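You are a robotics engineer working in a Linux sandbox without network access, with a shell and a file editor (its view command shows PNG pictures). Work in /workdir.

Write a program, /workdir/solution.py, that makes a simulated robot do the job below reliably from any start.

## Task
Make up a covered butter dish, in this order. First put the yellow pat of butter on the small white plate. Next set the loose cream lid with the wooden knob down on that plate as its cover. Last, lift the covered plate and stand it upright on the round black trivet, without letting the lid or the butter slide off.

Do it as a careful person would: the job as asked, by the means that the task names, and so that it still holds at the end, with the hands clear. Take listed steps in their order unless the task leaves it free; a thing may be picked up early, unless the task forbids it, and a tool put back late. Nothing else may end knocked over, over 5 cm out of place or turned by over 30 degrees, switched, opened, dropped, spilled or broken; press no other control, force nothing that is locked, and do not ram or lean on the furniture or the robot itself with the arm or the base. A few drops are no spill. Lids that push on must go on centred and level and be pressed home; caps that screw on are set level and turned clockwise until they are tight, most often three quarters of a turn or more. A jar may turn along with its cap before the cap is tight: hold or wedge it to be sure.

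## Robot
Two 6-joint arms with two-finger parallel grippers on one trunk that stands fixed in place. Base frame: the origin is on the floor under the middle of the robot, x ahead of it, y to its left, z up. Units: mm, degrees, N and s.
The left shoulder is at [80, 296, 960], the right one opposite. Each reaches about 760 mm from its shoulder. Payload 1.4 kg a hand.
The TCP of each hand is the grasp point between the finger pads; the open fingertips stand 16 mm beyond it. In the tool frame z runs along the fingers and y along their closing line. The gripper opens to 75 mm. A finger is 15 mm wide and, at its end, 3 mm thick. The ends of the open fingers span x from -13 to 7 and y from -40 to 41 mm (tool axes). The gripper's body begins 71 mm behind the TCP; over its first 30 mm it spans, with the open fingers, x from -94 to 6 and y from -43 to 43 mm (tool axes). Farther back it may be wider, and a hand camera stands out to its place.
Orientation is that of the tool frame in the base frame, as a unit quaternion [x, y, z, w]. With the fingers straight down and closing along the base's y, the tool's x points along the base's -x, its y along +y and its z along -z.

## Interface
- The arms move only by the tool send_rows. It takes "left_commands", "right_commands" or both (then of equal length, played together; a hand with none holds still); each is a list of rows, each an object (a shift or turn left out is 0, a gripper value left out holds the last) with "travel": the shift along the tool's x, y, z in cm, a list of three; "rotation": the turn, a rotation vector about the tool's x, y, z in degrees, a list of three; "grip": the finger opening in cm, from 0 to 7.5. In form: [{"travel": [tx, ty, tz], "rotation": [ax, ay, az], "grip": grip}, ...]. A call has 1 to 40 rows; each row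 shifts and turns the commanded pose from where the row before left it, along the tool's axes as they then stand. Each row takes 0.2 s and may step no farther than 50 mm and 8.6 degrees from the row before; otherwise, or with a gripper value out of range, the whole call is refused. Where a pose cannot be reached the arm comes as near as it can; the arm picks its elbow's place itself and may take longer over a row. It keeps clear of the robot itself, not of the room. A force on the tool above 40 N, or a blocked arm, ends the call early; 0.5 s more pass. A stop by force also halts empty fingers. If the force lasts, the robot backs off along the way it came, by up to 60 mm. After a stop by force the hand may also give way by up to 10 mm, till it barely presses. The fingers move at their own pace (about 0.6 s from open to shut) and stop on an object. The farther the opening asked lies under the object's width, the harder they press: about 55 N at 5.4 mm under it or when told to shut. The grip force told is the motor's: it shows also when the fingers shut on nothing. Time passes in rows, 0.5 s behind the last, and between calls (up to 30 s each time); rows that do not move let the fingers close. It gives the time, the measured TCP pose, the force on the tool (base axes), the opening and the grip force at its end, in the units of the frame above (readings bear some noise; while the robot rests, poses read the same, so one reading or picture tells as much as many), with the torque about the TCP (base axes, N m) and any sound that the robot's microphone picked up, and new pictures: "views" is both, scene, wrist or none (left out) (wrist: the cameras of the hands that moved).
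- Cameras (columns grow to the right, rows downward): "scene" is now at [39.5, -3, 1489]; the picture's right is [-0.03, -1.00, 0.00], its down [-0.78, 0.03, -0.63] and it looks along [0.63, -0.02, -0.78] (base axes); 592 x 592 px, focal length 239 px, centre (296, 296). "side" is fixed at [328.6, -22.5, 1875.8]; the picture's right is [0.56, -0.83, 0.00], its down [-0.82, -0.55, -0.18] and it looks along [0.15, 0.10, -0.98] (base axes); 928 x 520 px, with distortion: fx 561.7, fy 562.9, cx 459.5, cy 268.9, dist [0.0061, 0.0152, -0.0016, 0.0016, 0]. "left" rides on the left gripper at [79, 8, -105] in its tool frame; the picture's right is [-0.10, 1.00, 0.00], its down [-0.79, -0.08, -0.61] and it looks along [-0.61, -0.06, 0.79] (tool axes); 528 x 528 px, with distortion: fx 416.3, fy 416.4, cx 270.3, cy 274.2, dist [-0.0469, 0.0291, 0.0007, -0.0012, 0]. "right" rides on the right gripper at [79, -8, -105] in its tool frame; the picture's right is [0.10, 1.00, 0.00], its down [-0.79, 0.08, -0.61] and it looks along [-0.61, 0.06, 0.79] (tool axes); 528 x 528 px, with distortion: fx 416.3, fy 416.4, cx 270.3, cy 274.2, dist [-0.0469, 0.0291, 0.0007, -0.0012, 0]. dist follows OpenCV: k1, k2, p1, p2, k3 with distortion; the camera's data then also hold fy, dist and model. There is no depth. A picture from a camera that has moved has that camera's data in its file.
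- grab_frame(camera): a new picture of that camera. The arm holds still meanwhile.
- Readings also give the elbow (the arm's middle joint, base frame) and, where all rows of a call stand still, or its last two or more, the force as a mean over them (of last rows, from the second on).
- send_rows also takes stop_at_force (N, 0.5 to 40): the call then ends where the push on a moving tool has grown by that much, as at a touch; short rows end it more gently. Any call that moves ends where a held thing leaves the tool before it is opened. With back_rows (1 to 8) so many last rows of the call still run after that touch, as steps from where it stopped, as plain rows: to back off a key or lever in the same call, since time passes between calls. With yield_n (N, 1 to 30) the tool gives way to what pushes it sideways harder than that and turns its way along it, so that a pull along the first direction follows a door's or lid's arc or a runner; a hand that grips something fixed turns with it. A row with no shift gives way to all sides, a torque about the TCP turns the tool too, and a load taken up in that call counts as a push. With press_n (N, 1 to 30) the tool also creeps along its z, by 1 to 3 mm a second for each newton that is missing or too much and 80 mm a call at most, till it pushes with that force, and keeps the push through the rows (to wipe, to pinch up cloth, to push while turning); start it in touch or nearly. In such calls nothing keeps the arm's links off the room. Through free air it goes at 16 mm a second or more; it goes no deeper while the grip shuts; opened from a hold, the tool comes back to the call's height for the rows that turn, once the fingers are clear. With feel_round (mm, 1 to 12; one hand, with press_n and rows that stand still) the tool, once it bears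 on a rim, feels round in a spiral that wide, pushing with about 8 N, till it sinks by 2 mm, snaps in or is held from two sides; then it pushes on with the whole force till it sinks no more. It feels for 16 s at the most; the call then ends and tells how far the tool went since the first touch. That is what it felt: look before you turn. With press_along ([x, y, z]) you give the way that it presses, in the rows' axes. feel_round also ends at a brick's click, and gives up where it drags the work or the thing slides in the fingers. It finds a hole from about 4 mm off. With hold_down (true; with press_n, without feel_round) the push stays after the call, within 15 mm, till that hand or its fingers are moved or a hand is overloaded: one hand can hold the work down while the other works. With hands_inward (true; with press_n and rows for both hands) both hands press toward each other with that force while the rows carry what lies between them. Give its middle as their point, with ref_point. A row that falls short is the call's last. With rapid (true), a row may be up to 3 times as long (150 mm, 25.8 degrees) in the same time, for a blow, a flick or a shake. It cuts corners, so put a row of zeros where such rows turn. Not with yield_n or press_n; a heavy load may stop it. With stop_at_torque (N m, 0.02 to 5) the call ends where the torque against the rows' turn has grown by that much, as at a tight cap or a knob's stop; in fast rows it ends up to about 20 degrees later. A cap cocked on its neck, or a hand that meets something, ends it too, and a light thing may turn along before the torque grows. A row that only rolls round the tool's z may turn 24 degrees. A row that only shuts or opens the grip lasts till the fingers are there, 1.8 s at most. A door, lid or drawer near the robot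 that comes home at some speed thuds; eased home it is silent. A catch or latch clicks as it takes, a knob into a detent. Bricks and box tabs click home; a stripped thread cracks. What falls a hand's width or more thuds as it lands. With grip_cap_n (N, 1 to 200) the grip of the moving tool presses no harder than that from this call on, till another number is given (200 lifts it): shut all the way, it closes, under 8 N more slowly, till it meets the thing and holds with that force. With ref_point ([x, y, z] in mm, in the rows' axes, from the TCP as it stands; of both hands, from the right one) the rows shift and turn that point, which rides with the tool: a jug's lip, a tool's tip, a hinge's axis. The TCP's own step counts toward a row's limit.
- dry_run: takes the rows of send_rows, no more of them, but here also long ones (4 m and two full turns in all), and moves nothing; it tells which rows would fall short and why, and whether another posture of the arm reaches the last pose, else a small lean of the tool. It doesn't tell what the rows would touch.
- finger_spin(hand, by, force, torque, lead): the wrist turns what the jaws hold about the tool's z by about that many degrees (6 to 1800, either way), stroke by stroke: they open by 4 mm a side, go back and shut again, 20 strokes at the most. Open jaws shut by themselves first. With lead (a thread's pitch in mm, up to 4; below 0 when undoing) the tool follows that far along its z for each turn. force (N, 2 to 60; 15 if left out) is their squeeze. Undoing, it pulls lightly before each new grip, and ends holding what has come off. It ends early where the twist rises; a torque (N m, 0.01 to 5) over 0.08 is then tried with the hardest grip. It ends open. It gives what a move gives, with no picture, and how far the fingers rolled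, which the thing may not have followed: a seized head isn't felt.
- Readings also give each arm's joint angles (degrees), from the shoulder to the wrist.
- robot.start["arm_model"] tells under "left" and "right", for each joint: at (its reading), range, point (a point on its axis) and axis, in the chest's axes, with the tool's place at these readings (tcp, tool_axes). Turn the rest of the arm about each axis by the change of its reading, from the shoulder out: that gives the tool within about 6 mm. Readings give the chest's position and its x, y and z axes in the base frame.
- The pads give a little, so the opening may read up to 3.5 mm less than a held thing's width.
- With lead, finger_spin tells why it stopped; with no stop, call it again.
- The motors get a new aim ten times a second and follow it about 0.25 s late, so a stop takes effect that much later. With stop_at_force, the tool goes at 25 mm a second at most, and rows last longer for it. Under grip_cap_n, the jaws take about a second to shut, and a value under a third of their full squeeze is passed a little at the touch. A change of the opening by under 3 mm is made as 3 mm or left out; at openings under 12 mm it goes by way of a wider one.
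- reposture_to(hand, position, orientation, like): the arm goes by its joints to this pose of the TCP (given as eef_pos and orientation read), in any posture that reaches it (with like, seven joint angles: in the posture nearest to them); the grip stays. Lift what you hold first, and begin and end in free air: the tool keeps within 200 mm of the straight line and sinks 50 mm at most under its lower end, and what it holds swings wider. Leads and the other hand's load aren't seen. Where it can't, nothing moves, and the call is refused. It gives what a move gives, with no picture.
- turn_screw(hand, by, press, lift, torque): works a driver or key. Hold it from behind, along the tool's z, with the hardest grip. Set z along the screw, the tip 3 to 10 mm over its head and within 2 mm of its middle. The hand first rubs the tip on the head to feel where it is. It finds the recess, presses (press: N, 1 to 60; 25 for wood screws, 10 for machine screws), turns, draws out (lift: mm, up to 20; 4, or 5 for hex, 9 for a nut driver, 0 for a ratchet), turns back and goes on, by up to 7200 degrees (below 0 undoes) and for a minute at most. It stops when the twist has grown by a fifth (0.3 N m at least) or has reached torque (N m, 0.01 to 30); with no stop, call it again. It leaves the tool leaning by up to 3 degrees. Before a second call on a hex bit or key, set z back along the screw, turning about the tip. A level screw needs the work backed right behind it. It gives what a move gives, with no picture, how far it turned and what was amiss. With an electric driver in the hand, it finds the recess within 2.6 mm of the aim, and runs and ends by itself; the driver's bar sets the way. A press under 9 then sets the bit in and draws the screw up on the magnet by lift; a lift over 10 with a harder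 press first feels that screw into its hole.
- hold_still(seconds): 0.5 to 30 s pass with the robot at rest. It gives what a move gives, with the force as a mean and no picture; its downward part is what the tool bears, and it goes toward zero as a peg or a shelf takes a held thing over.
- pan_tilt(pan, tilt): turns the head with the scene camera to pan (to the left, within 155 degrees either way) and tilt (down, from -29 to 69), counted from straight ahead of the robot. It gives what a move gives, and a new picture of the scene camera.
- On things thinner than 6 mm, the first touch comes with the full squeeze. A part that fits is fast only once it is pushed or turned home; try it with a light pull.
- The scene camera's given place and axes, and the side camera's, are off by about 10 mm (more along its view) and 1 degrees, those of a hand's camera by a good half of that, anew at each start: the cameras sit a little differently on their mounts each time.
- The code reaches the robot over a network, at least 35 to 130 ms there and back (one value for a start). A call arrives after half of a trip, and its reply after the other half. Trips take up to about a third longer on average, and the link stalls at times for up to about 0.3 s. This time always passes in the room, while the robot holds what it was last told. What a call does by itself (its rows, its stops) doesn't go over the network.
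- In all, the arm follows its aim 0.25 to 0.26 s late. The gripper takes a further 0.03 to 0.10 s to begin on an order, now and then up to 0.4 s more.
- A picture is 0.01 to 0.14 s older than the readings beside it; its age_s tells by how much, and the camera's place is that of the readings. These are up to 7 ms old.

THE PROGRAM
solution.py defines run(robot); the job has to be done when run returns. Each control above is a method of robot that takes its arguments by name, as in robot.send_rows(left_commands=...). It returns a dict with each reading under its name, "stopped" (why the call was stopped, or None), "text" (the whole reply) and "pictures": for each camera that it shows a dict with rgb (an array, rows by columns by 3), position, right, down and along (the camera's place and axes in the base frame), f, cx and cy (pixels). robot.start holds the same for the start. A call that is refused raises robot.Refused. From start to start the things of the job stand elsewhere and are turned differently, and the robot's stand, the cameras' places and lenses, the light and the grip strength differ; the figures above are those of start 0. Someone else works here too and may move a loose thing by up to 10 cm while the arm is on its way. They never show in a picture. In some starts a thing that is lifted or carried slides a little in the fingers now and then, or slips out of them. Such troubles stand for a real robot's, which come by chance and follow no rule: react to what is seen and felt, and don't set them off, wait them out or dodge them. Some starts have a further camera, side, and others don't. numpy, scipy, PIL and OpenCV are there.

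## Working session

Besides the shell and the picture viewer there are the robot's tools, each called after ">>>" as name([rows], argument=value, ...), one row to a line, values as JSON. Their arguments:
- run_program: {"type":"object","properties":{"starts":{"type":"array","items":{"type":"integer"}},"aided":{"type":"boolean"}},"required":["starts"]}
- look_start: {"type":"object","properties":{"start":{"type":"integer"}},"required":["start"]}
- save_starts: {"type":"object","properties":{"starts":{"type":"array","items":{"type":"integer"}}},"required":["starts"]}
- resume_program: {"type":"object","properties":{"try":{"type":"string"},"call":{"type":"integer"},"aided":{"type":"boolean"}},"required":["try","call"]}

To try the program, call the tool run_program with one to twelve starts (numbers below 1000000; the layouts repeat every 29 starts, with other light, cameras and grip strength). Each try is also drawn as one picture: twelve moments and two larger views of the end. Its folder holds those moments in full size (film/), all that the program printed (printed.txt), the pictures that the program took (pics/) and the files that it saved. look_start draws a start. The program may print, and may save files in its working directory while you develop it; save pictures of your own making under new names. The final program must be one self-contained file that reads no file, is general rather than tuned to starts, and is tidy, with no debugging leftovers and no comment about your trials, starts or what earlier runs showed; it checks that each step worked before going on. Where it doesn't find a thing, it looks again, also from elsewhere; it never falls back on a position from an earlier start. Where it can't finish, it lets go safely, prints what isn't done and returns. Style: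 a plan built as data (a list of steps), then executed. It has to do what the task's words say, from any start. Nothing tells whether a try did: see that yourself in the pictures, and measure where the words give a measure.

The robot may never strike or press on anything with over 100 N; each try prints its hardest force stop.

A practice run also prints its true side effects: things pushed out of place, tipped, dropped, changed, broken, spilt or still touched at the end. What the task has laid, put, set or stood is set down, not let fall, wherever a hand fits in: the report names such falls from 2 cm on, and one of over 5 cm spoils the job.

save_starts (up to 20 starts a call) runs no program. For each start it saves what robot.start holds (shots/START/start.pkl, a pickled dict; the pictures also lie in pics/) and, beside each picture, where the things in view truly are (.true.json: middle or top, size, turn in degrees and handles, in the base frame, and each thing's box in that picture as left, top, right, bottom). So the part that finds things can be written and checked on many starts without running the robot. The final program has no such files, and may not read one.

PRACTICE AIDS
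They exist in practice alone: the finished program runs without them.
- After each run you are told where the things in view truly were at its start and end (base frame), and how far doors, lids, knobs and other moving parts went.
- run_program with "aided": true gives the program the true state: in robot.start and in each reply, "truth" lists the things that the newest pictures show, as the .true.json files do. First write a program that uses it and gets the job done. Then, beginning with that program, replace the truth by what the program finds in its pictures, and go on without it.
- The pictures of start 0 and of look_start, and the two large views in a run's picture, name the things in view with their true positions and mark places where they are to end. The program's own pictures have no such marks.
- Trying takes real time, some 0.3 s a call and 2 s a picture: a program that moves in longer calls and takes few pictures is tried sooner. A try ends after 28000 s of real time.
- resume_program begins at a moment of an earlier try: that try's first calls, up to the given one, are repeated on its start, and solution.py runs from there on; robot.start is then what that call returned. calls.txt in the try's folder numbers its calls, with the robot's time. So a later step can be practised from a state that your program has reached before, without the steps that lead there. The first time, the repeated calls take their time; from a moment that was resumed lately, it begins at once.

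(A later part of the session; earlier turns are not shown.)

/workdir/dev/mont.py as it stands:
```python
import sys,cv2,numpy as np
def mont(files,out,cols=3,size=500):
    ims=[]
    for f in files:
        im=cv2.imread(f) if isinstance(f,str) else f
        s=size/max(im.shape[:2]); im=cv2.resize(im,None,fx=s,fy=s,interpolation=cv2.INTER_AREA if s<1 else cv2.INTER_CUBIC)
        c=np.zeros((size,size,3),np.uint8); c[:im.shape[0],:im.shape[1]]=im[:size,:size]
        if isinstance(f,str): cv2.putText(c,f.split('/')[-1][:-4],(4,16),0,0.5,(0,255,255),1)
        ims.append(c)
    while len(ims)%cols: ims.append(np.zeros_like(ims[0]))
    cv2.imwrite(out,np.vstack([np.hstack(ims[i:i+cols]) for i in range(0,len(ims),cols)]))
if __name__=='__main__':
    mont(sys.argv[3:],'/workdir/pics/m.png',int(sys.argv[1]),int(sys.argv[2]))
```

```bash
cd /workdir; cut -c1-190 runs/027_start110/out.txt | sed -n 1,150p
```

```text
0 == survey []
1  move l [ 304  300 1005] by [  0   0 117] err [-0.5  2.2  0.9] 0.0 F [-6.9 -0.6 -4.3] w 74.9 m19
2  move l [ 238  461 1030] by [ 58 161  24] err [-0.4 -2.  -0.4] 0.1 F [ 1.2 -0.7  1.8] w 74.9 m44
3  move r [ 306 -298 1005] by [  0   0 121] err [ 0.   0.8 -1.9] 0.5 F [-1.2 -0.1 -2.9] w 74.9 m21
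4  move r [ 238 -460 1030] by [  59 -166   27] err [-0.2  0.5  0.3] 0.2 F [2.1 1.3 2.1] w 74.9 m44
5    fit lid 96 0.87  [546.2  19.9 915. ] tilt 1.7 
5    fit plate 96 0.91  [ 504.  -177.2  918.6] tilt 1.5 
5    fit butter 576 0.85  [ 637.1 -392.9  903.8] tilt 0.1 
5    fit trivet 96 0.91  [ 834.  -246.5  922.7] tilt 0.8 
5    note trivet 0.91 [ 831.9 -246.9  911.4]    err [-0.   0.7  3.3 -0.5 -0.  -0. ]
5    note plate 0.91 [ 496.8 -176.5  910.7]    err [ 0.   0.3  1.8 -0.8 -0.   0. ]
5    note lid 0.87 [534.4  19.6 910.2]    err [-0.   0.   0.7 -0.9  0.  -0. ]
5    note butter 0.85 [ 613.5 -382.7  910.3]    err [ 0.   0.   1.  -0.9  0.  -0. ]
5   grasp right [ 608.4 -384.1  929. ] lean 40 skew 23 m41 clear 34 graze 0 cpu 0.1
5 == take ['put the butter on the plate']
5   grasp right [ 608.4 -384.1  929. ] lean 40 skew 23 m41 clear 34 graze 0 cpu 0.1
6  grip (75,) 74.9 0.1 t 13.7
7  move l [ 266  142 1110] by [ 215 -235   80] err [-1.2  1.  -0.8] 0.4 F [-0.8  1.7 -1.5] w 74.9 m81
8    fit lid 1 0.77 COLOUR [-21  18  11   4] [-44  50  31  12] [523.7  18.3 885.5] tilt 3.4 
8    fit plate 1 0.60 COLOUR [ 4  3 -6  3] [ 483.6 -182.9  886.9] tilt 3.9 
8    fit plate 9 0.64 COLOUR [ 4  3 -6  3] [ 488.5 -194.6  881.9] tilt 3.3 
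8    note plate 0.61 [ 680.5 -129.7  913. ]  inn [176.8  46.2   2.1] 3.5  err [ 0.9 -0.   0.4 -0.3  2.  -2.7]
8    fit trivet 1 0.46  [ 750.6 -338.8  911.9] tilt 0.6 
9  grip (70,) 69.8 0.0 t 22.8
10  move r [ 588 -156 1020] by [418 202 -11] err [-0.8 -0.5 -0.8] 0.3 F [-10.6  -0.5  -4.2] w 69.8 m48
11    fit plate 1 0.29 COLOUR [7 0 0 4] [ 676.3 -125.   965.5] tilt 8.2 
12  move r [ 540 -402 1028] by [   5 -250    9] err [ 2.  -0.3  0.4] 0.5 F [-8.8  2.4 -4.8] w 69.8 m41
13    fit butter 6 0.74  [ 615.  -383.   910.5] tilt 0.3 
13    note butter 0.74 [ 613.1 -382.6  912.2]  inn [ 2.7 -0.4 -2.6] 0.3  err [-0.  -0.2 -0.1  0.3 -0.   0.2]
13   grasp right [ 607.9 -384.9  931.5] lean 45 skew 32 m45 clear 22 graze 0 cpu 0.2
14  move r [ 574 -400  968] by [ 32   9 -62] err [0.9 0.9 1.6] 0.2 F [1.2 1.1 2.4] w 69.8 m48
15  move r [ 579 -398  963] by [ 3  2 -7] err [-0.3 -1.3 -3.9] 0.4 F [-10.5   2.7  -2.2] w 69.8 m48
16    fit butter 6 0.68  [ 616.7 -382.8  910.6] tilt 0.5 
16    note butter 0.68 [ 616.1 -383.1  911. ]  inn [ 3.7 -0.1 -1.7] 0.5  err [ 0.2 -0.4  0.2  0.   0.6  0.4]
17  move r [ 592 -394  951] by [13  6 -9] err [ 0.1 -1.5 -1.7] 0.3 F [-3.4 -0.1 -0.4] w 69.8 m45
18  move r [ 597 -392  946] by [ 4  4 -3] err [ 2.1 -0.2  0. ] 0.3 F [ 5.9 -2.5  1.5] w 69.8 m44
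19  move r [ 597 -392  946] by [-2  0  0] err [ 0.5  1.4 -1.5] 0.4 F [ 9.4 -1.9  1.6] w 69.8 m44
20  move r [ 597 -392  946] by [-1 -1  1] err [-0.4  1.  -1.7] 0.4 F [ 6.7 -1.4  0.3] w 69.8 m44
21  move r [ 597 -392  946] by [ 0 -1  2] err [-0.   0.3  0. ] 0.1 F [ 6.6 -1.1  0.7] w 69.8 m44
22    fit butter 6 0.68  [ 617.3 -381.2  912.4] tilt 0.1 
22    note butter 0.68 [ 616.6 -382.3  910.3]  inn [1.2 1.9 1.4] 0.1  err [ 0.1 -0.1  0.   0.1  0.2 -0.1]
23  move r [ 607 -387  934] by [ 9  7 -9] err [-1.4  0.5  1.7] 0.3 F [-6.   1.  -1.2] w 69.8 m43
24  move r [ 612 -385  930] by [ 5  2 -7] err [-0.  -0.3 -1.2] 0.2 F [-9.6  0.7 -0.8] w 69.8 m42
25    fit butter 6 0.64  [ 617.2 -381.8  909.8] tilt 0.2 
25    note butter 0.64 [ 616.9 -382.2  910.3]  inn [ 0.5  0.5 -0.5] 0.2  err [ 0.  -0.1  0.1  0.1  0.2 -0.2]
26  grip (0, 3.5) 37.1 4.4 t 46.1
26 == carry []
27  move r [ 615 -386  963] by [ 0  0 33] err [-2.2  0.6 -7.9] 0.7 F [-1.4 -0.5 -3.4] w 36.7 m34
28  move r [ 615 -386  963] by [ 2 -1  8] err [1.  0.2 5.9] 0.3 F [10.3 -3.1  2. ] w 36.7 m34
29  move r [ 615 -386  963] by [-1  0 -6] err [-1.  -2.1 -2.8] 0.4 F [-3.9  0.5 -1.9] w 36.7 m34
30    fit butter 1 0.70  [ 615.8 -386.2  940.7] tilt 0.5 
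31    fit plate 1 0.54 COLOUR [-76   0   0   1] [ 681.1 -130.6  909.9] tilt 0.3 
31    note plate 0.54 [ 681.2 -130.2  910.1]  inn [ 0.1 -0.2 -0.4] 0.3  err [ 0.9  0.   0.6 -0.4  2.1 -2.8]
31    hold [11.9  0.4 15.3] up [-40.8  -0.4 -40.2] at [ 615.8 -386.2  940.6] tilt 0.5 (None)  True
32  move r [ 646 -309  964] by [31 79  4] err [ 0.4 -0.3  6.3] 0.7 F [-1.2 -0.4 -0.3] w 36.7 m33
33  move r [ 647 -310  964] by [ 0  0 -6] err [1.6 0.  5.6] 0.4 F [ 1.2 -1.3  1.9] w 36.7 m34
34  move r [ 647 -310  964] by [-2  0 -6] err [0.5 0.  0.3] 0.2 F [1.1 0.  1.4] w 36.7 m34
35    fit butter 1 0.75  [ 647.9 -308.8  948.3] tilt 9.5 
36    fit plate 1 0.56 COLOUR [-76   1   0   1] [ 681.4 -130.5  909.9] tilt 0.2 
36    note plate 0.56 [ 681.4 -130.   910. ]  inn [ 0.2 -0.3 -0.2] 0.2  err [ 0.9  0.   0.6 -0.3  2.2 -2.8]
36    hold [11.   0.6 11.7] up [-35.2  -1.4 -45.2] at [ 648.  -308.8  948.1] tilt 9.5 (None)  True
37  move r [ 668 -223  963] by [31 83 -1] err [ 0.3 -2.6 -3.2] 0.3 F [-1.9 -0.7 -1.1] w 36.7 m25
38    fit butter 1 0.71  [ 669.6 -225.8  943.9] tilt 9.2 
39    fit butter 1 0.08 COLOUR [-39   1   0   3] [ 668.9 -225.8  942.5] tilt 9.3 
39    fit plate 1 0.51 COLOUR [-75   0   0   1] [ 681.  -130.7  909.9] tilt 0.1 
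39    note plate 0.51 [ 681.2 -130.3  910. ]  inn [-0.3 -0.6 -0. ] 0.1  err [ 0.9  0.   0.6 -0.3  2.2 -2.8]
39    hold [11.   0.3 11.9] up [-35.4  -1.3 -45. ] at [ 669.6 -225.7  943.9] tilt 9.3 (None)  True
40  move r [ 675 -132  964] by [31 89  4] err [ 1.2  0.4 -4.1] 0.2 F [-12.   -0.4  -2.3] w 36.7 m9
41    fit butter 1 0.70  [ 678.9 -130.9  942. ] tilt 6.9 
42    fit butter 1 0.14 COLOUR [-34   0   1   4] [ 678.5 -133.3  946.2] tilt 6.9 
42    fit plate 1 0.42 COLOUR [-56   1   1   1] [ 681.5 -130.1  910. ] tilt 0.6 
42    note plate 0.42 [ 681.5 -130.1  910. ]  inn [0.3 0.2 0. ] 0.6  err [ 1.   0.   0.6 -0.4  2.2 -2.9]
42    hold [11.2 -0.1 13.9] up [-37.9  -0.2 -43. ] at [ 678.9 -130.9  942. ] tilt 6.9 (None)  True
43  move r [ 673 -132  944] by [ -3   0 -15] err [-0.4 -0.4 -1.6] 0.4 F [14.8 -0.   0.9] w 36.7 m28
44    fit butter 1 0.63  [ 676.4 -132.8  924.4] tilt 7.3 
45    fit butter 1 0.16 COLOUR [-24   1   0   3] [ 678.1 -132.1  926.5] tilt 7.3 
45    fit plate 1 0.33 COLOUR [-86   2   1   1] [ 681.4 -130.1  909.8] tilt 0.4 
45    fit plate 9 0.61  [ 721.3 -182.6  902.4] tilt 4.8 
45    fit plate 1 0.68  [ 719.  -180.6  903.2] tilt 6.0 
45    note plate 0.61 [ 721.3 -182.6  902.4] ASKEW inn [ 39.8 -52.4  -7.6] 4.8  err [ 1.   0.   0.6 -0.4  2.2 -2.9]
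45    hold [12.1 -0.8 14.4] up [-39.8   1.  -41.2] at [ 676.4 -132.8  924.4] tilt 7.3 (None)  True
PRINT Setback: the place for the butter is out of reach
47  move r [ 672 -132  963] by [ 0  0 21] err [ 0.2 -0.3  1.4] 0.4 F [-3.3  0.6 -1.3] w 36.7 m22
48  move r [ 633 -292  962] by [ -41 -160   -2] err [-0.5  4.   2.6] 0.3 F [12.1  0.8  0.2] w 36.7 m41
49  move r [ 633 -292  934] by [  1  -4 -31] err [-1.1 -0.9  3.9] 0.3 F [0.3 0.8 1.1] w 36.7 m47
50  move r [ 633 -292  934] by [ 1  1 -4] err [-0.3 -0.2  0.5] 0.3 F [-0.4  0.1  1.1] w 36.7 m47
51  move r [ 633 -292  927] by [ 0  0 -8] err [ 1.3 -0.5  0.6] 0.3 F [1.5 0.2 2.6] w 36.7 m48
51 == release []
52  grip (52.7,) 52.9 0.1 t 76.5
53  move r [ 610 -293  953] by [-25   0  26] err [0.7 0.2 0.8] 0.5 F [6.  0.1 0.5] w 52.9 m53
54  move r [ 556 -294 1020] by [-54   0  67] err [-0.6  0.5  0.2] 0.1 F [7.  0.1 1.8] w 52.9 m57
55    fit butter 6 0.60  [ 636.4 -288.9  907. ] tilt 0.3 
55    note butter 0.60 [ 639.3 -291.7  909.5]  inn [-4.4  3.5 -3. ] 0.3  err [-0.2  0.2 -0.5  0.   0.3 -0.2]
55    fit plate 1 0.34 COLOUR [3 0 0 2] [ 723.1 -169.7  936.2] tilt 2.6 
55    fit plate 1 0.47 COLOUR [ 5  0 -1  2] [ 721.  -153.2  940.1] tilt 4.7 
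55 == survey []
56  move l [ 238  461 1030] by [188 255 -75] err [-0.5 -2.1 -2.1] 0.6 F [ 0.1 -1.7 -0.4] w 74.9 m42
57  move r [ 238 -460 1030] by [-127 -336    7] err [ 0.6 -0.9  2.6] 0.8 F [2.3 1.6 1.4] w 52.9 m44
58    fit lid 25 0.87  [540.9  18.  907. ] tilt 0.9 
58    fit plate 1 0.35 COLOUR [-18   1   0   1] [ 734.6 -171.1  933.6] tilt 5.9 
58    fit plate 1 0.54 COLOUR [-32  -1   0   1] [ 739.9 -202.4  946.1] tilt 24.2 
58    fit plate 25 0.91  [ 500.  -179.3  910.2] tilt 0.9 
58    fit butter 150 0.80  [ 640.1 -292.6  906.5] tilt 0.2 
58    fit trivet 25 0.91  [ 827.7 -248.   911.5] tilt 0.0 
58    note trivet 0.91 [ 830.4 -248.9  909.5]  inn [-2.9  0.9  2.1] 0.0  err [ 1.3 -1.5  4.  -0.8  0.1 -0.1]
58    note plate 0.91 [ 500.5 -179.5  909.3]  inn [-220.9    3.1    7.4] 0.9  err [ 1.7 -2.7  4.1 -0.9  0.  -0.1]
58    note lid 0.87 [538.3  17.7 909.2]  inn [ 2.5  0.3 -2.8] 0.9  err [ 1.6 -3.   3.6 -1.   0.  -0.1]
58    note butter 0.80 [ 638.  -291.2  909.1]  inn [ 0.9 -1.  -3.4] 0.3  err [ 1.5 -3.6  4.6 -0.9  0.1 -0. ]
58   grasp right [ 632.7 -290.9  927.8] lean 40 skew -4 m38 clear 14 graze 0 cpu 0.1
58 == take ['put the butter on the plate']
58   grasp right [ 632.7 -290.9  927.8] lean 40 skew -4 m38 clear 14 graze 0 cpu 0.1
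59  grip (75,) 74.9 0.0 t 96.3
60  move l [ 267  142 1110] by [ 214 -235   82] err [-0.9 -0.1  0. ] 0.4 F [-0.   2.   2.3] w 74.9 m81
61    fit lid 1 0.25 COLOUR [ 4 11  3  1] [2 0 0 1] [532.3  27.2 905.7] tilt 0.2 
61    fit plate 1 0.38  [ 469.7 -198.6  907.8] tilt 0.2 
61    fit plate 9 0.57 COLOUR [-84   0   0   1] [ 688.  -142.   909.2] tilt 2.4 
61    fit trivet 1 0.43  [ 752.8 -348.4  906.2] tilt 0.3 
62  grip (70,) 69.8 0.1 t 104.9
63  move r [ 428 -200 1033] by [253 203   1] err [-2.7  0.5 -2.3] 0.9 F [-2.6 -0.2  0. ] w 69.8 m75
64    fit plate 1 0.85  [ 499.6 -176.1  909.6] tilt 0.3 
64    note plate 0.85 [ 499.5 -178.   909.5]  inn [-1.9  3.6  0.5] 0.3  err [-0.1  0.1 -0.2 -0.   0.6 -0.1]
65  move r [ 562 -287 1027] by [135 -89  -4] err [-0.8  1.7 -1.6] 0.5 F [-7.5  0.8 -3.6] w 69.8 m43
66    fit butter 6 0.61  [ 636.9 -294.1  909.2] tilt 0.2 
66    note butter 0.61 [ 636.6 -291.4  909.5]  inn [-0.  -3.2 -0.3] 0.2  err [ 0.1  0.  -0.2 -0.   0.6 -0.1]
66   grasp right [ 631.3 -291.5  928.2] lean 40 skew 0 m38 clear 21 graze 0 cpu 0.1
67  move r [ 598 -292  968] by [ 37 -10 -58] err [-0.9 -1.8 -0.2] 0.9 F [-8.7  0.8 -2.6] w 69.8 m45
68  move r [ 602 -292  963] by [ 5  2 -5] err [ 0.4 -0.2 -2.7] 0.7 F [-8.3 -0.1 -1.6] w 69.8 m44
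69    fit butter 6 0.63  [ 638.2 -290.9  909.7] tilt 0.1 
69    note butter 0.63 [ 637.3 -291.2  909.1]  inn [1.6 0.5 0.2] 0.1  err [ 0.1  0.1 -0.2 -0.1  0.5 -0.2]
70  move r [ 613 -292  950] by [10  1 -9] err [ 1.6  0.  -1.9] 0.4 F [-4.4  0.6 -0.3] w 69.8 m42
71  move r [ 618 -291  945] by [ 3  0 -3] err [ 1.   2.1 -0.7] 0.4 F [-13.1  -0.3  -2.7] w 69.8 m41
72  move r [ 618 -291  945] by [-1 -2  1] err [ 1.7  0.1 -0. ] 0.4 F [-5.4 -0.1 -1.9] w 69.8 m41
73    fit butter 6 0.64  [ 638.  -292.4  909.3] tilt 0.3 
73    note butter 0.64 [ 637.5 -291.9  909.1]  inn [ 0.7 -1.2  0.2] 0.3  err [ 0.2  0.2 -0.2 -0.1  0.7 -0. ]
74  move r [ 628 -292  933] by [  8  -1 -11] err [1.3 0.8 1.2] 0.1 F [-8.2 -0.2 -0.9] w 69.8 m39
75  move r [ 632 -292  928] by [ 3 -1 -7] err [2.4 0.4 1.4] 0.2 F [-7.6  1.1 -1.9] w 69.8 m38
76  move r [ 632 -292  928] by [-2  0 -1] err [ 2.6 -0.2 -0.9] 0.4 F [ 9.8 -0.5  1.1] w 69.8 m38
77  move r [ 632 -292  928] by [-3  0  1] err [-0.5 -0.5 -0.8] 0.2 F [ 6.   0.8 -0.1] w 69.8 m38
78    fit butter 6 0.62  [ 638.  -293.   909.9] tilt 0.3 
78    note butter 0.62 [ 637.6 -292.6  909.1]  inn [ 0.5 -1.1  0.8] 0.3  err [ 0.2  0.2 -0.2 -0.   0.7  0.1]
79  grip (0, 3.5) 34.6 5.4 t 125.3
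79 == carry []
80  move r [ 631 -292  960] by [ 0  0 34] err [ 1.2  0.2 -0.7] 0.5 F [-1.5 -0.2 -2.5] w 34.6 m30
81    fit butter 1 0.55  [ 640.8 -292.   942.4] tilt 3.4 
82    fit plate 1 0.37 COLOUR [ 1 -2 -1  6] [ 458.3 -202.   906.6] tilt 0.3 
82    fit plate 9 0.62  [ 457.  -129.5  900.5] tilt 6.5 
82    note plate 0.62 [ 457.  -129.5  900.5] ASKEW inn [-42.6  47.7  -8.5] 6.5  err [ 0.9  0.   0.7 -0.5  2.2 -2.9]
82    hold [ 4.2 -0.4 19. ] up [-34.2   0.6 -46. ] at [ 640.8 -292.   942.4] tilt 3.4 (None)  True
83  move r [ 547 -196  961] by [-63 111   1] err [-1.  -4.   1.2] 0.5 F [ 6.9 -0.1  0.5] w 34.6 m58
84    fit butter 1 0.60  [ 555.9 -198.3  943.8] tilt 0.6 
```

```bash
cd /workdir; cut -c1-190 runs/027_start101/out.txt | sed -n 1,95p
```

```text
0 == survey []
1  move l [ 397  304 1005] by [  0   0 120] err [-1.3 -0.1 -0. ] 0.1 F [-9.4  0.7 -4.4] w 74.9 m3
2  move l [ 238  460 1030] by [-12 222  25] err [ 1.1 -1.3 -0.3] 0.2 F [ 2.6 -0.9  1.9] w 74.9 m43
3  move r [ 398 -301 1005] by [  0   0 121] err [ 1.6  0.2 -1.3] 0.6 F [-8.6  0.7 -4.8] w 74.9 m4
4  move r [ 238 -461 1030] by [ -13 -227   26] err [-0.3  0.3  3.2] 0.8 F [2.9 0.8 3.1] w 74.9 m43
5    fit lid 96 0.86  [577.1 375.5 889.3] tilt 0.5 
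5    fit plate 96 0.91  [559.  206.4 899.3] tilt 0.3 
5    fit butter 576 0.81  [545.2 -90.3 898.2] tilt 0.8 
5    fit trivet 96 0.92  [776.6 185.9 896.9] tilt 0.2 
5    note trivet 0.92 [769.6 185.4 907.7]    err [-0.  -1.2 -5.2  0.1 -0.1  0.1]
5    note plate 0.91 [555.8 207.5 907.4]    err [ 0.  -1.4 -5.9  0.1 -0.1  0.1]
5    note lid 0.86 [567.  372.5 906.8]    err [-0.  -1.7 -7.1  0.1 -0.2  0.2]
5    note butter 0.81 [541.6 -87.9 906.9]    err [-0.  -1.7 -7.   0.1 -0.2  0.1]
5   grasp left [536.1 -85.7 926.8] lean 48 skew 18 m32 clear 15 graze 0 cpu 0.2
5 == take ['put the butter on the plate']
5   grasp left [536.1 -85.7 926.8] lean 48 skew 18 m32 clear 15 graze 0 cpu 0.2
6  grip (75,) 74.9 0.0 t 13.3
7  move r [ 262 -243 1110] by [ 82 202  77] err [ 1.2 -3.1 -2. ] 0.8 F [ 0.6 -0.3 -0.2] w 74.9 m26
8    fit lid 1 0.61  [582.3 371.1 936.4] tilt 2.7 
8    note lid 0.61 [569.7 369.9 906.6]  inn [15.1 -1.2 29.6] 2.7  err [ 1.1  0.5  0.1  1.   1.8 -0.1]
8    fit plate 1 0.78  [561.4 204.4 908.8] tilt 1.3 
8    note plate 0.78 [560.9 204.7 906.3]  inn [ 1.9 -2.3  2.2] 1.3  err [1.  0.5 0.1 1.4 1.8 0.7]
8    fit trivet 1 0.88  [779.  181.2 906.2] tilt 0.3 
8    note trivet 0.88 [778.2 181.8 907.3]  inn [ 2.7 -2.1 -0.1] 0.3  err [1.  0.8 0.3 1.1 1.6 0.5]
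9  grip (70,) 69.8 0.0 t 21.4
10  move l [ 470  226 1021] by [ 269 -190   -9] err [0.4 1.  0.1] 0.5 F [2.1 1.5 3. ] w 69.8 m81
11    fit plate 1 0.82  [565.4 205.  906.3] tilt 3.8 
11    note plate 0.82 [562.6 202.2 906.3]  inn [ 4.9  0.9 -0.9] 3.8  err [-1.3 -0.1 -0.1  0.5 -2.1  3.1]
12  move l [ 460  -56 1015] by [ 182 -219   -7] err [ 0.9 -1.5 -5.2] 0.2 F [-7.4  1.5 -2.6] w 69.8 m46
13    fit butter 6 0.74  [553.1 -94.3 906.8] tilt 0.8 
13    note butter 0.74 [550.  -98.6 906.2]  inn [6.9 1.9 0.5] 0.8  err [-0.7  0.5 -0.5  0.4 -1.5  3.7]
13   grasp left [544.7 -96.2 926.1] lean 48 skew 15 m25 clear 15 graze 0 cpu 0.1
14  move l [509 -80 961] by [ 51  20 -47] err [-1.1 -0.5 -2.4] 0.4 F [-3.3 -0.   0.4] w 69.8 m38
15  move l [514 -83 956] by [ 6  2 -2] err [ 2.  -0.2 -0.9] 0.3 F [-9.1 -0.4 -1.7] w 69.8 m36
16    fit butter 6 0.70  [554.7 -94.7 907.3] tilt 1.2 
16    note butter 0.70 [551.4 -98.2 906.2]  inn [4.6 3.9 1.1] 1.2  err [ 0.5  0.7 -0.4  0.3  1.   5.7]
17  move l [526 -87 945] by [10 11 -9] err [ 2.  -1.2  0.2] 0.2 F [-9.  -1.2 -1.1] w 69.8 m33
18  move l [531 -89 941] by [ 3  3 -5] err [ 1.1 -0.1 -1.9] 0.3 F [3.2 0.5 2.2] w 69.8 m31
19  move l [531 -89 941] by [-1  0  2] err [ 2.6 -0.2 -1.5] 0.4 F [8.4 0.6 0.2] w 69.8 m31
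20  move l [531 -89 941] by [-3  0  1] err [-0.3 -0.6 -0.6] 0.2 F [7.9 0.2 0.3] w 69.8 m31
21    fit butter 6 0.63  [550.  -97.9 907.9] tilt 0.1 
21    note butter 0.63 [551.4 -98.4 906.1]  inn [-1.4  0.4  1.7] 0.1  err [ 0.4  0.9 -0.6  0.2  1.1  5.7]
22  move l [541 -94 931] by [11  3 -8] err [-0.8 -0.6  1.1] 0.7 F [-2.4 -0.4 -0.5] w 69.8 m26
23  move l [546 -96 926] by [ 6  2 -6] err [-0.3  1.7 -3.3] 0.5 F [-12.3   1.2  -2.9] w 69.8 m24
24  move l [546 -96 926] by [ 0 -2  3] err [-0.2 -0.7  0.1] 0.2 F [12.2 -1.2  0.7] w 69.8 m24
25    fit butter 6 0.68  [549.7 -99.5 906.9] tilt 0.3 
25    note butter 0.68 [551.3 -99.4 906.2]  inn [-1.7 -1.1  0.7] 0.3  err [ 0.3  1.  -0.7  0.1  0.9  5.5]
26  grip (0, 3.5) 38.2 2.9 t 42.4
26 == carry []
27  move l [548 -96 960] by [ 0  0 34] err [-0.   0.  -3.6] 0.7 F [-6.4  1.  -1.9] w 37.8 m13
28    fit butter 1 0.68  [551.1 -97.5 936.1] tilt 2.3 
29    fit plate 1 0.65  [567.3 199.1 906.3] tilt 0.6 
29    note plate 0.65 [567.4 199.3 905.7]  inn [-0.2 -0.8  0.1] 0.6  err [0.7 1.3 0.1 0.7 1.8 0.7]
29    hold [10.8  0.  17.9] up [-42.6   0.  -38.3] at [552.8 -98.1 935.5] tilt 0.7 (None)  True
30  move l [571   7 960] by [-31 101   5] err [-1.9 -0.3 -5.9] 0.9 F [-2.  -0.5 -1.5] w 37.8 m38
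31  move l [569   8 961] by [0 0 6] err [-1.9  0.3 -4.8] 0.4 F [-1.  -0.9 -2.7] w 37.8 m37
32  move l [569   8 961] by [2 0 5] err [ 1.7 -0.1  5.2] 0.7 F [-1.2 -0.2 -1.3] w 37.8 m37
33  move l [569   8 961] by [-2  0 -5] err [0.7 0.3 3.6] 0.3 F [ 0.3 -1.1  0.2] w 37.8 m37
34    fit butter 1 0.70  [575.5   5.  943.8] tilt 2.7 
35    fit plate 1 0.78  [567.  198.7 906.1] tilt 0.2 
35    note plate 0.78 [567.3 199.1 905.6]  inn [-0.4 -0.7  0.4] 0.2  err [0.7 1.3 0.  0.8 1.8 0.7]
35    hold [11.  -1.1 18.5] up [-43.4   1.9 -37.4] at [575.4   4.8 943.7] tilt 2.7 (None)  True
36  move l [574 108 961] by [-31  95  -3] err [ 0.1 -0.1  0.8] 0.5 F [ 6.7 -0.6  1.9] w 37.8 m56
37    fit butter 1 0.71  [578.5 105.6 938.9] tilt 11.2 
38    fit butter 1 0.77  [580.  105.  944.9] tilt 1.4 
38    held 0.77 inn [-0.3 -0.3  3.5] shift [1.1 0.3 2.2]
38    fit plate 1 0.70  [567.5 199.2 905.2] tilt 0.2 
38    note plate 0.70 [567.5 198.7 905.3]  inn [-0.2  0.5 -0.3] 0.2  err [ 0.7  1.3 -0.   0.7  1.8  0.7]
38    hold [11.  -1.  18.6] up [-43.6   1.9 -37.2] at [581.6 105.4 943.6] tilt 1.7 (None)  True
39  move l [561 200 961] by [-33  88  -4] err [ 0.8 -0.1  0.5] 0.1 F [ 5.6 -0.7 -0.1] w 37.8 m71
40    fit butter 1 0.63  [568.3 197.9 940.3] tilt 1.1 
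41    fit butter 1 0.81  [569.2 200.5 940. ] tilt 0.3 
41    held 0.81 inn [ 0.7  2.3 -0.4] shift [-0.   0.2 -0.2]
41    fit plate 1 0.74  [567.9 198.  905.2] tilt 0.1 
41    note plate 0.74 [567.9 198.2 905.1]  inn [ 0.3 -0.6  0. ] 0.1  err [0.7 1.3 0.  0.7 1.9 0.8]
41    hold [11.  -1.1 19.1] up [-43.7   2.  -37. ] at [568.5 198.4 940.2] tilt 0.3 (None)  True
42  move l [561 200 943] by [ -1   0 -18] err [ 0.2 -0.9  1. ] 0.4 F [-4.1  0.1  1.6] w 37.8 m74
43    fit butter 1 0.74  [566.3 197.3 920. ] tilt 9.0 
44    fit butter 1 0.54  [565.9 198.1 921.5] tilt 8.7 
44    held 0.54 inn [-0.3  0.8  1.5] shift [0.2 0.3 0.2]
44    fit plate 1 0.72  [568.  197.4 904.5] tilt 0.1 
44    note plate 0.72 [568.1 197.8 904.6]  inn [-0.  -0.6 -0.2] 0.1  err [0.7 1.3 0.1 0.6 1.9 0.8]
44    hold [14.5 -1.6 19.8] up [-49.1   2.6 -29.4] at [566.6 197.6 920.2] tilt 8.9 (None)  True
PRINT Setback: the place for the butter is out of reach
46  move l [561 200 959] by [ 0  0 15] err [-0. -0. -5.] 0.2 F [-0.5  0.  -4.3] w 37.8 m72
47  move l [561 200 959] by [0 0 5] err [0.1 0.6 2.9] 0.5 F [ 1.7 -0.3 -2.1] w 37.8 m72
48  move l [556  74 958] by [  47 -118   -4] err [-1.   0.4  3.6] 0.7 F [-5.4  0.7 -1.5] w 37.8 m58
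49  move l [556  74 930] by [  1   0 -32] err [-0.7  0.5  0.2] 0.3 F [0.8 0.4 2.3] w 37.8 m63
50  move l [556  74 923] by [ 1 -1 -7] err [ 0.6 -0.4  2.3] 0.1 F [0.3 0.3 2.2] w 37.8 m64
50 == release []
51  grip (53.8,) 54.0 0.1 t 68.7
52  move l [532  84 949] by [-26   0  25] err [2.2 0.1 0.6] 0.3 F [ 5.9  0.8 -0.4] w 54.0 m68
53  move l [ 482  107 1014] by [-58   0  65] err [-0.4  0.2  0.4] 0.2 F [2.5 0.6 0.7] w 54.0 m71
54    fit butter 6 0.73  [562.7  71.  904.6] tilt 0.1 
54    note butter 0.73 [561.8  70.6 904.7]  inn [ 2.   0.8 -0. ] 0.1  err [ 0.3  0.9 -0.6 -0.2  0.8  5.3]
```

```bash
cd /workdir; cut -c1-190 runs/027_start110/out.txt | sed -n 150,300p; cat dev/show.py
```

```text
84    fit butter 1 0.60  [ 555.9 -198.3  943.8] tilt 0.6 
85    fit butter 1 0.14 COLOUR [-39   1   1   7] [ 554.6 -198.8  941.2] tilt 1.0 
85    fit plate 1 0.61  [ 460.1 -130.6  898.5] tilt 7.1 
85    note plate 0.61 [ 460.1 -130.6  898.5] ASKEW inn [ 3.1 -1.  -2. ] 7.1  err [ 0.9  0.   0.7 -0.5  2.2 -2.9]
85    hold [ 4.2 -0.3 20.1] up [-34.7   0.7 -45.6] at [ 555.9 -198.6  943.9] tilt 1.0 (None)  True
86  move r [ 452 -134  962] by [-62  98  -1] err [-0.1  0.3  1.5] 0.3 F [5.7 0.1 1. ] w 34.6 m77
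87    fit butter 1 0.75  [ 459.1 -130.2  944.7] tilt 2.0 
88    fit butter 1 0.14 COLOUR [-54   0   0   4] [ 455.  -134.   947.1] tilt 0.9 
88    fit plate 1 0.60  [ 463.4 -131.3  897.1] tilt 7.4 
88    note plate 0.60 [ 463.4 -131.3  897.1] ASKEW inn [ 3.3 -0.7 -1.4] 7.4  err [ 0.9  0.   0.7 -0.5  2.2 -2.9]
88    hold [ 3.9  0.  20.7] up [-35.6   0.6 -44.9] at [ 460.3 -129.8  944.4] tilt 1.0 (None)  True
89  move r [ 454 -135  933] by [  2  -2 -30] err [5.4 2.1 9.2] 1.8 F [-0.2 -0.2  3.1] w 34.6 m83
90  move r [ 454 -135  933] by [-5 -2 -9] err [4.5 1.7 4.4] 1.5 F [-0.2  0.4  3.2] w 34.6 m83
91  move r [ 454 -135  933] by [-5 -2 -4] err [2.  1.6 1.1] 0.9 F [-3.1  0.6  2.4] w 34.6 m83
92  move r [ 454 -135  933] by [-2 -2 -1] err [ 0.7  1.5 -0.6] 0.3 F [-4.6  1.   0.8] w 34.6 m83
93    fit butter 1 0.54  [ 461.7 -130.2  914.3] tilt 1.0 
94    fit butter 1 0.14 COLOUR [-19  -2  -1   8] [ 462.8 -128.4  911.9] tilt 1.0 
94    fit plate 1 0.44  [ 450.4 -139.5  890. ] tilt 4.3 
94    fit plate 9 0.52 COLOUR [-77   0   0   1] [ 661.7 -136.2  915. ] tilt 3.5 
94    fit plate 1 0.39  [ 470.3 -128.3  911.2] tilt 12.8 
94    hold [ 4.4  0.1 19.7] up [-35.    0.4 -45.4] at [ 462.5 -129.8  914. ] tilt 1.0 (None)  False
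95  move r [ 456 -135  927] by [ 1 -2 -5] err [-0.3  1.2  4.5] 0.7 F [-5.   2.4  2.5] w 34.6 m83
96  move r [ 456 -135  927] by [ 0 -1 -4] err [0.8 1.  4.1] 0.5 F [-5.9  3.   5.4] w 34.6 m83
97  move r [ 456 -135  927] by [-1 -1 -4] err [0.9 1.2 3.1] 0.4 F [-4.4  1.9  6.4] w 34.6 m83
98  move r [ 456 -135  920] by [ -1  -1 -10] err [1.2 1.  8.9] 0.8 F [-2.1  2.5 13.4] w 34.6 m84
98 == release []
99    !! [('stopped', 'stopped in row 1 (right hand): the force on the tool passed its limit at 40 N (the readings are from after the stop); the commanded pose is now the measured one')]
PRINT Setback: the right arm was stopped: stopped in row 1 (right hand): the force on the tool passed its limit at 40 N (the readings are from after the stop); the commanded pose is now the 
101  move r [ 459 -131  961] by [ 0  0 29] err [-2.2  0.3 -6.3] 1.1 F [ 0.2  0.6 -2.1] w 44.6 m78
102  move r [ 459 -131  961] by [2 0 6] err [-0.1 -0.1  1.1] 0.2 F [ 0.5 -0.1 -1.1] w 44.6 m78
103  move r [ 557 -223  960] by [  83 -106   -2] err [ 0.6 -0.   3.3] 0.3 F [-7.4  1.3 -2.1] w 44.6 m59
104  move r [ 557 -223  932] by [ -1   0 -31] err [1.4 0.5 4.9] 0.4 F [0.2 0.8 1.7] w 44.6 m64
105  move r [ 557 -223  932] by [-1  0 -5] err [ 0.4 -0.7  1.1] 0.3 F [0.5 0.  3.5] w 44.6 m64
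106  move r [ 557 -223  925] by [ 0  1 -8] err [2.5 1.1 7.8] 0.9 F [0.  0.  6.7] w 44.6 m65
106 == release []
107  grip (60.6,) 60.5 0.2 t 162.7
108  move r [ 537 -225  960] by [-23   0  26] err [ -2.    0.1 -10.9] 0.8 F [5.  0.5 0.2] w 60.5 m67
109  move r [ 489 -232 1031] by [-47   0  83] err [-2.4  0.7 -5.8] 0.9 F [-0.8 -0.7 -2.7] w 60.5 m65
110    fit butter 6 0.09 COLOUR [-5  2  1 10] [ 560.6 -218.3  905. ] tilt 0.4 
110    fit plate 1 0.06  [ 463.8 -132.8  895.8] tilt 7.2 
110 == survey []
111  move l [ 238  461 1030] by [192 255 -80] err [-1.6 -0.4 -0.2] 0.3 F [-3.3 -1.9 -2.9] w 74.9 m42
112  move r [ 238 -460 1030] by [ -31 -336    4] err [1.2 0.5 1.6] 0.2 F [5.2 2.6 2.8] w 60.5 m43
113    fit lid 25 0.88  [540.6  19.5 907.1] tilt 0.9 
113    fit plate 1 0.29 COLOUR [-4 -1 -1  5] [ 463.9 -118.3  888.7] tilt 11.7 
113    fit plate 25 0.84  [ 505.4 -183.6  911.1] tilt 0.6 
113    fit butter 150 0.67  [ 489.6 -141.   903.2] tilt 0.2 
113    fit trivet 25 0.90  [ 827.2 -247.5  911.4] tilt 0.1 
113    note trivet 0.90 [ 830.2 -248.5  909.1]  inn [-3.2  1.   2.3] 0.1  err [-2.  -2.4  2.8 -0.9  0.2  0. ]
113    note plate 0.84 [ 506.9 -184.2  909. ]  inn [ 42.2 -52.4  13.8] 0.6  err [-1.6 -2.9  3.  -0.9  0.2  0. ]
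113    note lid 0.88 [538.7  19.3 908.9]  inn [ 2.   0.2 -2.3] 0.9  err [-1.8 -3.2  2.8 -1.   0.2  0. ]
113    note butter 0.67 [ 480.7 -138.2  914.9]  inn [-76.4  79.9  -6. ] 0.2  err [-1.8 -3.2  2.8 -1.   0.2  0. ]
113   grasp right [ 474.9 -139.   934.9] lean 48 skew -13 m89 clear 21 graze 5 cpu 0.2
113 == take ['put the butter on the plate']
113   grasp right [ 474.9 -139.   934.9] lean 48 skew -13 m89 clear 21 graze 5 cpu 0.2
114  grip (75,) 74.9 0.0 t 181.4
115  move l [ 267  143 1110] by [ 215 -234   80] err [-0.7  0.7 -1.6] 0.5 F [1.4 0.5 3.2] w 74.9 m81
116    fit lid 1 0.46  [527.2  29.4 890.3] tilt 1.1 
116    fit plate 1 0.33 COLOUR [26  0  0  6] [ 506.6 -184.3  909.6] tilt 0.4 
116    fit plate 1 0.59  [ 493.4 -173.2  878.2] tilt 4.8 
116    fit plate 9 0.62 COLOUR [-71   0   0   2] [ 688.9 -162.2  911.5] tilt 6.2 
116    note plate 0.56 [ 466.6 -137.3  897.5] ASKEW inn [-40.3  46.9 -11.4] 6.7  err [ 0.9  0.   0.8 -0.5  2.2 -2.9]
116    fit trivet 1 0.43  [ 753.  -349.4  905.3] tilt 0.4 
117  grip (70,) 69.5 0.1 t 190.2
118  move r [ 435 -206 1023] by [253 200  -8] err [-0.5  1.6 -1. ] 0.5 F [ 4.2 -2.3  3.3] w 69.5 m86
119    fit plate 1 0.19 COLOUR [-21   1   0   7] [ 466.5 -137.8  898.1] tilt 6.9 
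119    fit plate 1 0.34  [ 478.7 -136.5  908. ] tilt 15.7 
120  move r [ 394 -151 1023] by [-15  66   1] err [0.5 1.  2.2] 1.0 F [ 4.9 -1.3  1.5] w 69.5 m89
121    fit butter 6 0.04 COLOUR [0 1 0 1] [438.3 -90.8 901.8] tilt 0.2 
121    fit butter 6 0.23 COLOUR [-28   8   2   2] [ 459.  -127.   914.8] tilt 4.2 
121    fit butter 54 0.26  [ 491.7 -127.6  911.7] tilt 0.2 
121    fit butter 6 0.66  [ 499.2 -124.1  898.8] tilt 30.6 
PRINT Setback: the butter is not where it was
121 == survey []
122  move l [ 238  461 1030] by [191 255 -78] err [-0.2 -0.3  0.6] 0.3 F [-1.2 -0.8 -0.3] w 74.9 m42
123  move r [ 238 -460 1030] by [  92 -335    4] err [-2.8 -2.9  2. ] 0.5 F [-2.2  2.3 -3.1] w 69.5 m43
124    fit lid 25 0.88  [540.8  19.3 906.6] tilt 0.9 
124    fit plate 1 0.25 COLOUR [-10   1   0   4] [ 468.  -136.7  899.2] tilt 6.2 
124    fit plate 1 0.41  [ 467.4 -153.6  903.9] tilt 33.1 
124    fit plate 25 0.84  [ 505.1 -183.5  911.3] tilt 0.6 
124    fit butter 150 0.67  [ 486.  -139.9  907.8] tilt 0.1 
124    fit trivet 25 0.90  [ 827.1 -247.4  910.8] tilt 0.1 
124    note trivet 0.90 [ 829.6 -248.3  909. ]  inn [-2.5  0.8  1.8] 0.1  err [-1.7 -3.2  3.  -1.   0.2  0. ]
124    note plate 0.84 [ 506.9 -184.2  908.9]  inn [ 38.7 -46.3  13.6] 0.6  err [-1.4 -3.5  3.2 -1.   0.2  0. ]
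124    note lid 0.88 [538.7  19.2 908.9]  inn [ 2.3  0.1 -2.6] 0.9  err [-1.5 -3.7  3.1 -1.   0.2  0. ]
124    note butter 0.67 [ 480.7 -138.2  914.9]  inn [ 45.8 -48.7  -1.3] 0.2  err [-1.5 -3.7  3.1 -1.   0.2  0. ]
124   grasp right [ 475.1 -140.   934.8] lean 48 skew -4 m90 clear 21 graze 3 cpu 0.3
124 == take ['put the butter on the plate']
124   grasp right [ 475.1 -140.   934.8] lean 48 skew -4 m90 clear 21 graze 3 cpu 0.3
125  grip (75,) 74.9 0.1 t 212.4
126  move l [ 267  143 1110] by [ 215 -236   79] err [-1.   0.6 -1.6] 0.4 F [-2.1  1.1 -0.9] w 74.9 m81
127    fit lid 1 0.49  [527.5  30.5 890.2] tilt 1.9 
127    note lid 0.49 [527.5  30.5 890.2] ASKEW inn [-11.2  11.3 -18.6] 1.9  err [ 0.9  0.   0.8 -0.5  2.2 -2.9]
127    fit plate 1 0.36 COLOUR [23  0  0  7] [ 504.8 -185.9  909.5] tilt 0.3 
127    fit plate 1 0.63  [ 489.8 -177.6  878.6] tilt 5.6 
127    fit plate 9 0.60 COLOUR [-74  -1   0   2] [ 690.4 -161.2  912.2] tilt 6.0 
127    note plate 0.53 [ 467.8 -146.1  895.1] ASKEW inn [-39.1  38.1 -13.8] 5.7  err [ 0.9  0.   0.8 -0.5  2.2 -2.9]
127    fit trivet 1 0.42  [ 755.8 -348.1  906.2] tilt 0.4 
128  grip (70,) 69.5 0.1 t 221.4
129  move r [ 427 -213 1023] by [245 197  -8] err [-2.4 -0.8 -0. ] 0.4 F [ 0.2 -1.2  2.5] w 69.5 m88
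130    fit plate 1 0.24 COLOUR [-23  -1   0   7] [ 466.5 -145.6  895.9] tilt 6.9 
130    fit plate 1 0.48  [ 468.8 -182.8  921.2] tilt 4.1 
131  move r [ 397 -164 1023] by [-7 56  0] err [ 0.7 -0.6  1.4] 0.5 F [ 0.5 -1.5 -0.4] w 69.5 m91
132    fit butter 6 0.06 COLOUR [-3  1  0  2] [ 441.3 -100.   900.8] tilt 0.0 
132    fit butter 6 0.23 COLOUR [-20  10   3   2] [ 461.6 -126.2  910.2] tilt 4.6 
132    fit butter 54 0.30  [ 495.9 -129.3  913.1] tilt 1.0 
132    fit butter 6 0.67  [ 487.  -120.1  904.4] tilt 35.4 
PRINT Setback: the butter is not where it was
132 == survey []
133  move l [ 238  461 1030] by [191 254 -78] err [ 0.1 -2.5 -0.8] 0.5 F [-2.8 -1.3 -3.5] w 74.9 m42
134  move r [ 238 -460 1030] by [  79 -327    5] err [-3.5  1.  -1.1] 0.2 F [ 1.1  1.4 -0.3] w 69.5 m43
135    fit lid 1 0.87  [541.2  19.5 906. ] tilt 1.3 
135    fit plate 1 0.63  [ 483.8 -171.7  937. ] tilt 2.8 
135    fit plate 1 0.78  [ 495.7 -179.7  922.3] tilt 1.3 
135    fit butter 150 0.67  [ 485.9 -139.8  908. ] tilt 0.2 
135    fit trivet 25 0.90  [ 827.  -247.4  910.4] tilt 0.2 
135    note trivet 0.90 [ 829.2 -248.1  908.9]  inn [-2.1  0.7  1.6] 0.2  err [-1.5 -3.6  3.2 -1.   0.2  0. ]
135    note plate 0.63 [ 506.3 -181.4  909.3]  inn [ 16.1 -25.6  41.8] 2.8  err [-0.9 -1.7  6.2 -0.8  0.2  0.1]
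135    note lid 0.87 [535.6  22.  909.5]  inn [ 16.2 -11.9  13.8] 1.5  err [-1.5 -0.3  3.4 -0.9 -0.  -0.2]
135    note butter 0.67 [ 478.9 -135.2  915.5]  inn [ 44.  -37.2  -3. ] 0.2  err [-1.5 -0.3  3.4 -0.9 -0.  -0.2]
135   grasp left [ 476.  -129.9  936.2] lean 51 skew -16 m43 clear 15 graze 21 cpu 0.2
135 == take ['put the butter on the plate']
135   grasp left [ 476.  -129.9  936.2] lean 51 skew -16 m43 clear 15 graze 21 cpu 0.2
136  grip (75,) 74.5 0.0 t 243.5
137  move r [ 263 -353 1060] by [ -1 106  31] err [ 0.6 -0.9 -0.4] 0.4 F [-0.5  3.1 -2. ] w 74.5 m25
138    fit lid 1 0.68  [535.   22.8 909.2] tilt 0.2 
138    note lid 0.68 [535.6  22.  909.5]  inn [-0.6  0.8 -0.3] 0.2  err [ 0.5  0.1 -0.1 -0.   0.7 -0. ]
138    fit plate 1 0.70  [ 507.3 -181.1  910.7] tilt 1.0 
138    fit plate 1 0.71  [ 510.2 -179.7  909.6] tilt 1.3 
138    note plate 0.70 [ 504.9 -180.5  909.9]  inn [ 2.9 -2.7  1.3] 1.0  err [ 0.7  0.  -0.3  0.3  0.9  0.5]
138    fit trivet 1 0.80  [ 827.7 -244.4  908.8] tilt 0.5 
138    note trivet 0.80 [ 827.7 -243.3  910. ]  inn [-0.2 -1.3 -1.2] 0.5  err [ 0.6 -0.  -0.   0.2  0.7  0.3]
139  grip (70,) 69.8 0.0 t 250.7
140  move l [ 443 -112 1020] by [ 557 -240  -10] err [-0.9  1.2 -4.9] 0.7 F [-7.5  0.3 -2.4] w 69.8 m44
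141    fit plate 1 0.83  [ 506.5 -170.8  894.1] tilt 3.0 
141    note plate 0.83 [ 504.5 -179.6  911.1]  inn [  1.7   9.5 -15.8] 3.0  err [ 2.4 -1.5  1.  -1.4  5.1  1.2]
142  move l [ 436  -54 1020] by [-43  45  -9] err [2.1 0.9 2.1] 0.7 F [10.8  1.1  2.2] w 69.8 m56
143    fit butter 6 0.35  [ 479.9 -133.2  915.4] tilt 0.1 
143    fit butter 6 0.76  [ 480.6 -138.2  916.8] tilt 22.5 
143    note butter 0.76 [ 480.6 -138.2  916.8] ASKEW inn [ 2.6 -2.3 -0.3] 22.5  err [ 2.4 -1.5  1.  -1.4  5.1  1.2]
PRINT Setback: no arm can reach far enough to put the butter on the plate
143 == survey []
144  move l [ 238  461 1030] by [196 517   8] err [ 3.6 -2.5  0.6] 0.7 F [1.5 1.4 0.2] w 69.8 m39
145  move r [ 238 -460 1030] by [ 54 -96 -31] err [ 1.5  1.7 -0.1] 0.9 F [-2.1  0.9 -2.4] w 74.5 m44
146    fit lid 25 0.87  [536.3  21.7 908.6] tilt 0.7 
146    fit plate 25 0.84  [ 503.8 -181.3  912.2] tilt 0.6 
146    fit butter 6 0.75  [ 480.  -132.5  914.5] tilt 21.6 
146    fit trivet 25 0.90  [ 825.8 -241.9  912.2] tilt 0.2 
146    note trivet 0.90 [ 827.5 -242.5  911.1]  inn [-1.7  0.7  1.1] 0.2  err [ 0.3 -0.7  0.8 -0.9 -0.2 -0.4]
146    note plate 0.84 [ 504.4 -180.6  910.8]  inn [-0.7 -1.7  1.1] 0.6  err [-0.3 -0.7  0.9 -0.9 -0.2 -0.4]
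146    note lid 0.87 [533.7  22.4 910.9]  inn [ 3.  -0.3 -2.4] 0.7  err [-0.4 -0.6  0.5 -0.9 -0.2 -0.4]
from lib import *
from mont import mont
def load(run):
    L=pickle.load(open(glob.glob(f'/workdir/runs/{run}/log.pkl')[0],'rb'))
    return L['start'],{e[1]:e for e in L['log'] if e[0]=='call'},[e for e in L['log'] if e[0]=='search']
def frame(calls,searches,n,overlay=True,s=1):
    pic=list(calls[n][4]['pictures'].values())[0]; im=pic['rgb']
    for e in searches:
        if e[1] in (n,n+1) and pic_of(calls,e)[0]==n and overlay:
            v=View(pic,Pose(*e[3])); pose,sc=e[4][0]
            im=draw(v,im,[(shape_of(e),Pose(*pose),(0,200,0) if sc>0.38 else (0,0,255))])[...,::-1]
    im=im[...,::-1].copy()
    if calls[n][2]=='pan_tilt': im=cv2.resize(im[150:400,170:420],(528,528),interpolation=cv2.INTER_CUBIC)
    cv2.putText(im,str(n)+' '+' '.join(f'{e[2][0]}{e[4][0][1]:.2f}' for e in searches if e[1] in (n,n+1) and pic_of(calls,e)[0]==n),(4,18),0,.6,(0,255,255),2)
    return im
if __name__=='__main__':
    ims=[]
    for a in sys.argv[3:]:
        if '_' in a: st,calls,searches=load(a); continue
        if not calls[int(a.rstrip('r'))][4]['pictures']: print('no picture at',a); continue
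        ims.append(frame(calls,searches,int(a.rstrip('r')),not a.endswith('r')))
    mont(ims,'/workdir/pics/m.png',int(sys.argv[1]),int(sys.argv[2]))
```

```bash
cd /workdir/dev; python show.py 3 500 027_start110 8=raw 8 11 61 82 5 2>&1 | tail -3
```

```text
    if not calls[int(a.rstrip('r'))][4]['pictures']: print('no picture at',a); continue
                 ~~~^^^^^^^^^^^^^^^
ValueError: invalid literal for int() with base 10: '8=raw'
```

```bash
cd /workdir/dev; python show.py 3 520 027_start110 8r 8 11r 61 82 5r 2>&1 | tail -3; cat lib.py
```

```text
import glob,pickle,time,json,os,sys
SRC=''.join(open(f).read() for f in sorted(glob.glob('/workdir/dev/src/[a-y]_*.py')))
exec(SRC)
np.set_printoptions(precision=2,suppress=True,linewidth=170)
def readpose(r,h): return Pose(np.array(r[h+'_eef_pos'],float),Rotation.from_quat(r[h+'_orientation']).as_matrix())
def true_pose(T,name):
    try:
        if name=='butter':
            b=T['butter pat']; k=np.array(b['corners']); e=[k[1]-k[0]+k[2]-k[3],k[2]-k[1]+k[3]-k[0]]
            return upright(np.array(b['centre'])-[0,0,11],heading(max(e,key=lambda x:norm(x[:2]))))
        if name=='trivet':
            t=T['trivet']; return upright(np.array(t['top'])-[0,0,18] if 'top' in t else np.array(t['centre'])-[0,0,9])
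        t=T['side plate' if name=='plate' else name]
        return upright(np.array(t['centre'])-[0,0,10 if name=='plate' else 22])
    except KeyError: return None
def shape_of(e):
    parts=SHAPES[e[2]]+SHAPES['lid']
    return [p._replace(cloud=c) for p,c in zip(parts,e[8])] if len(e)>8 else SHAPES[e[2]]
def draw(v,rgb,items,s=1):
    im=cv2.resize(rgb[...,::-1].copy(),None,fx=s,fy=s,interpolation=cv2.INTER_CUBIC)
    for name,pose,col in items:
        for part,pts,_ in v.outlines(name,pose):
            for p in v.project(pose.apply(pts)):
                if np.abs(p).max()<3000: cv2.circle(im,tuple(((p+.5)*s-.5).round().astype(int)),1,col,-1)
    return im
def shots():
    for d in sorted(glob.glob('/workdir/shots/*'),key=lambda d:int(d.split('/')[-1])):
        st=pickle.load(open(d+'/start.pkl','rb')); T={}
        for f in glob.glob(d+'/pics/*.true.json'):
            j=json.load(open(f)); j=j if isinstance(j,list) else [v for v in j.values() if isinstance(v,list)][0]
            T.update({x['name']:x for x in j})
        yield d.split('/')[-1],st,T
def pic_of(calls,e):
    """The picture that a logged search was made in."""
    for n in (e[1],e[1]-1):
        for pic in calls[n][4]['pictures'].values():
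            if norm(np.array(pic['position'])-e[3][0])<70: return n,pic
def view_of(calls,e):
    n,pic=pic_of(calls,e); v=View(pic,Pose(*e[3])); v.hidden=np.unpackbits(e[5])[:v.hidden.size].reshape(v.hidden.shape)
    return n,v
```

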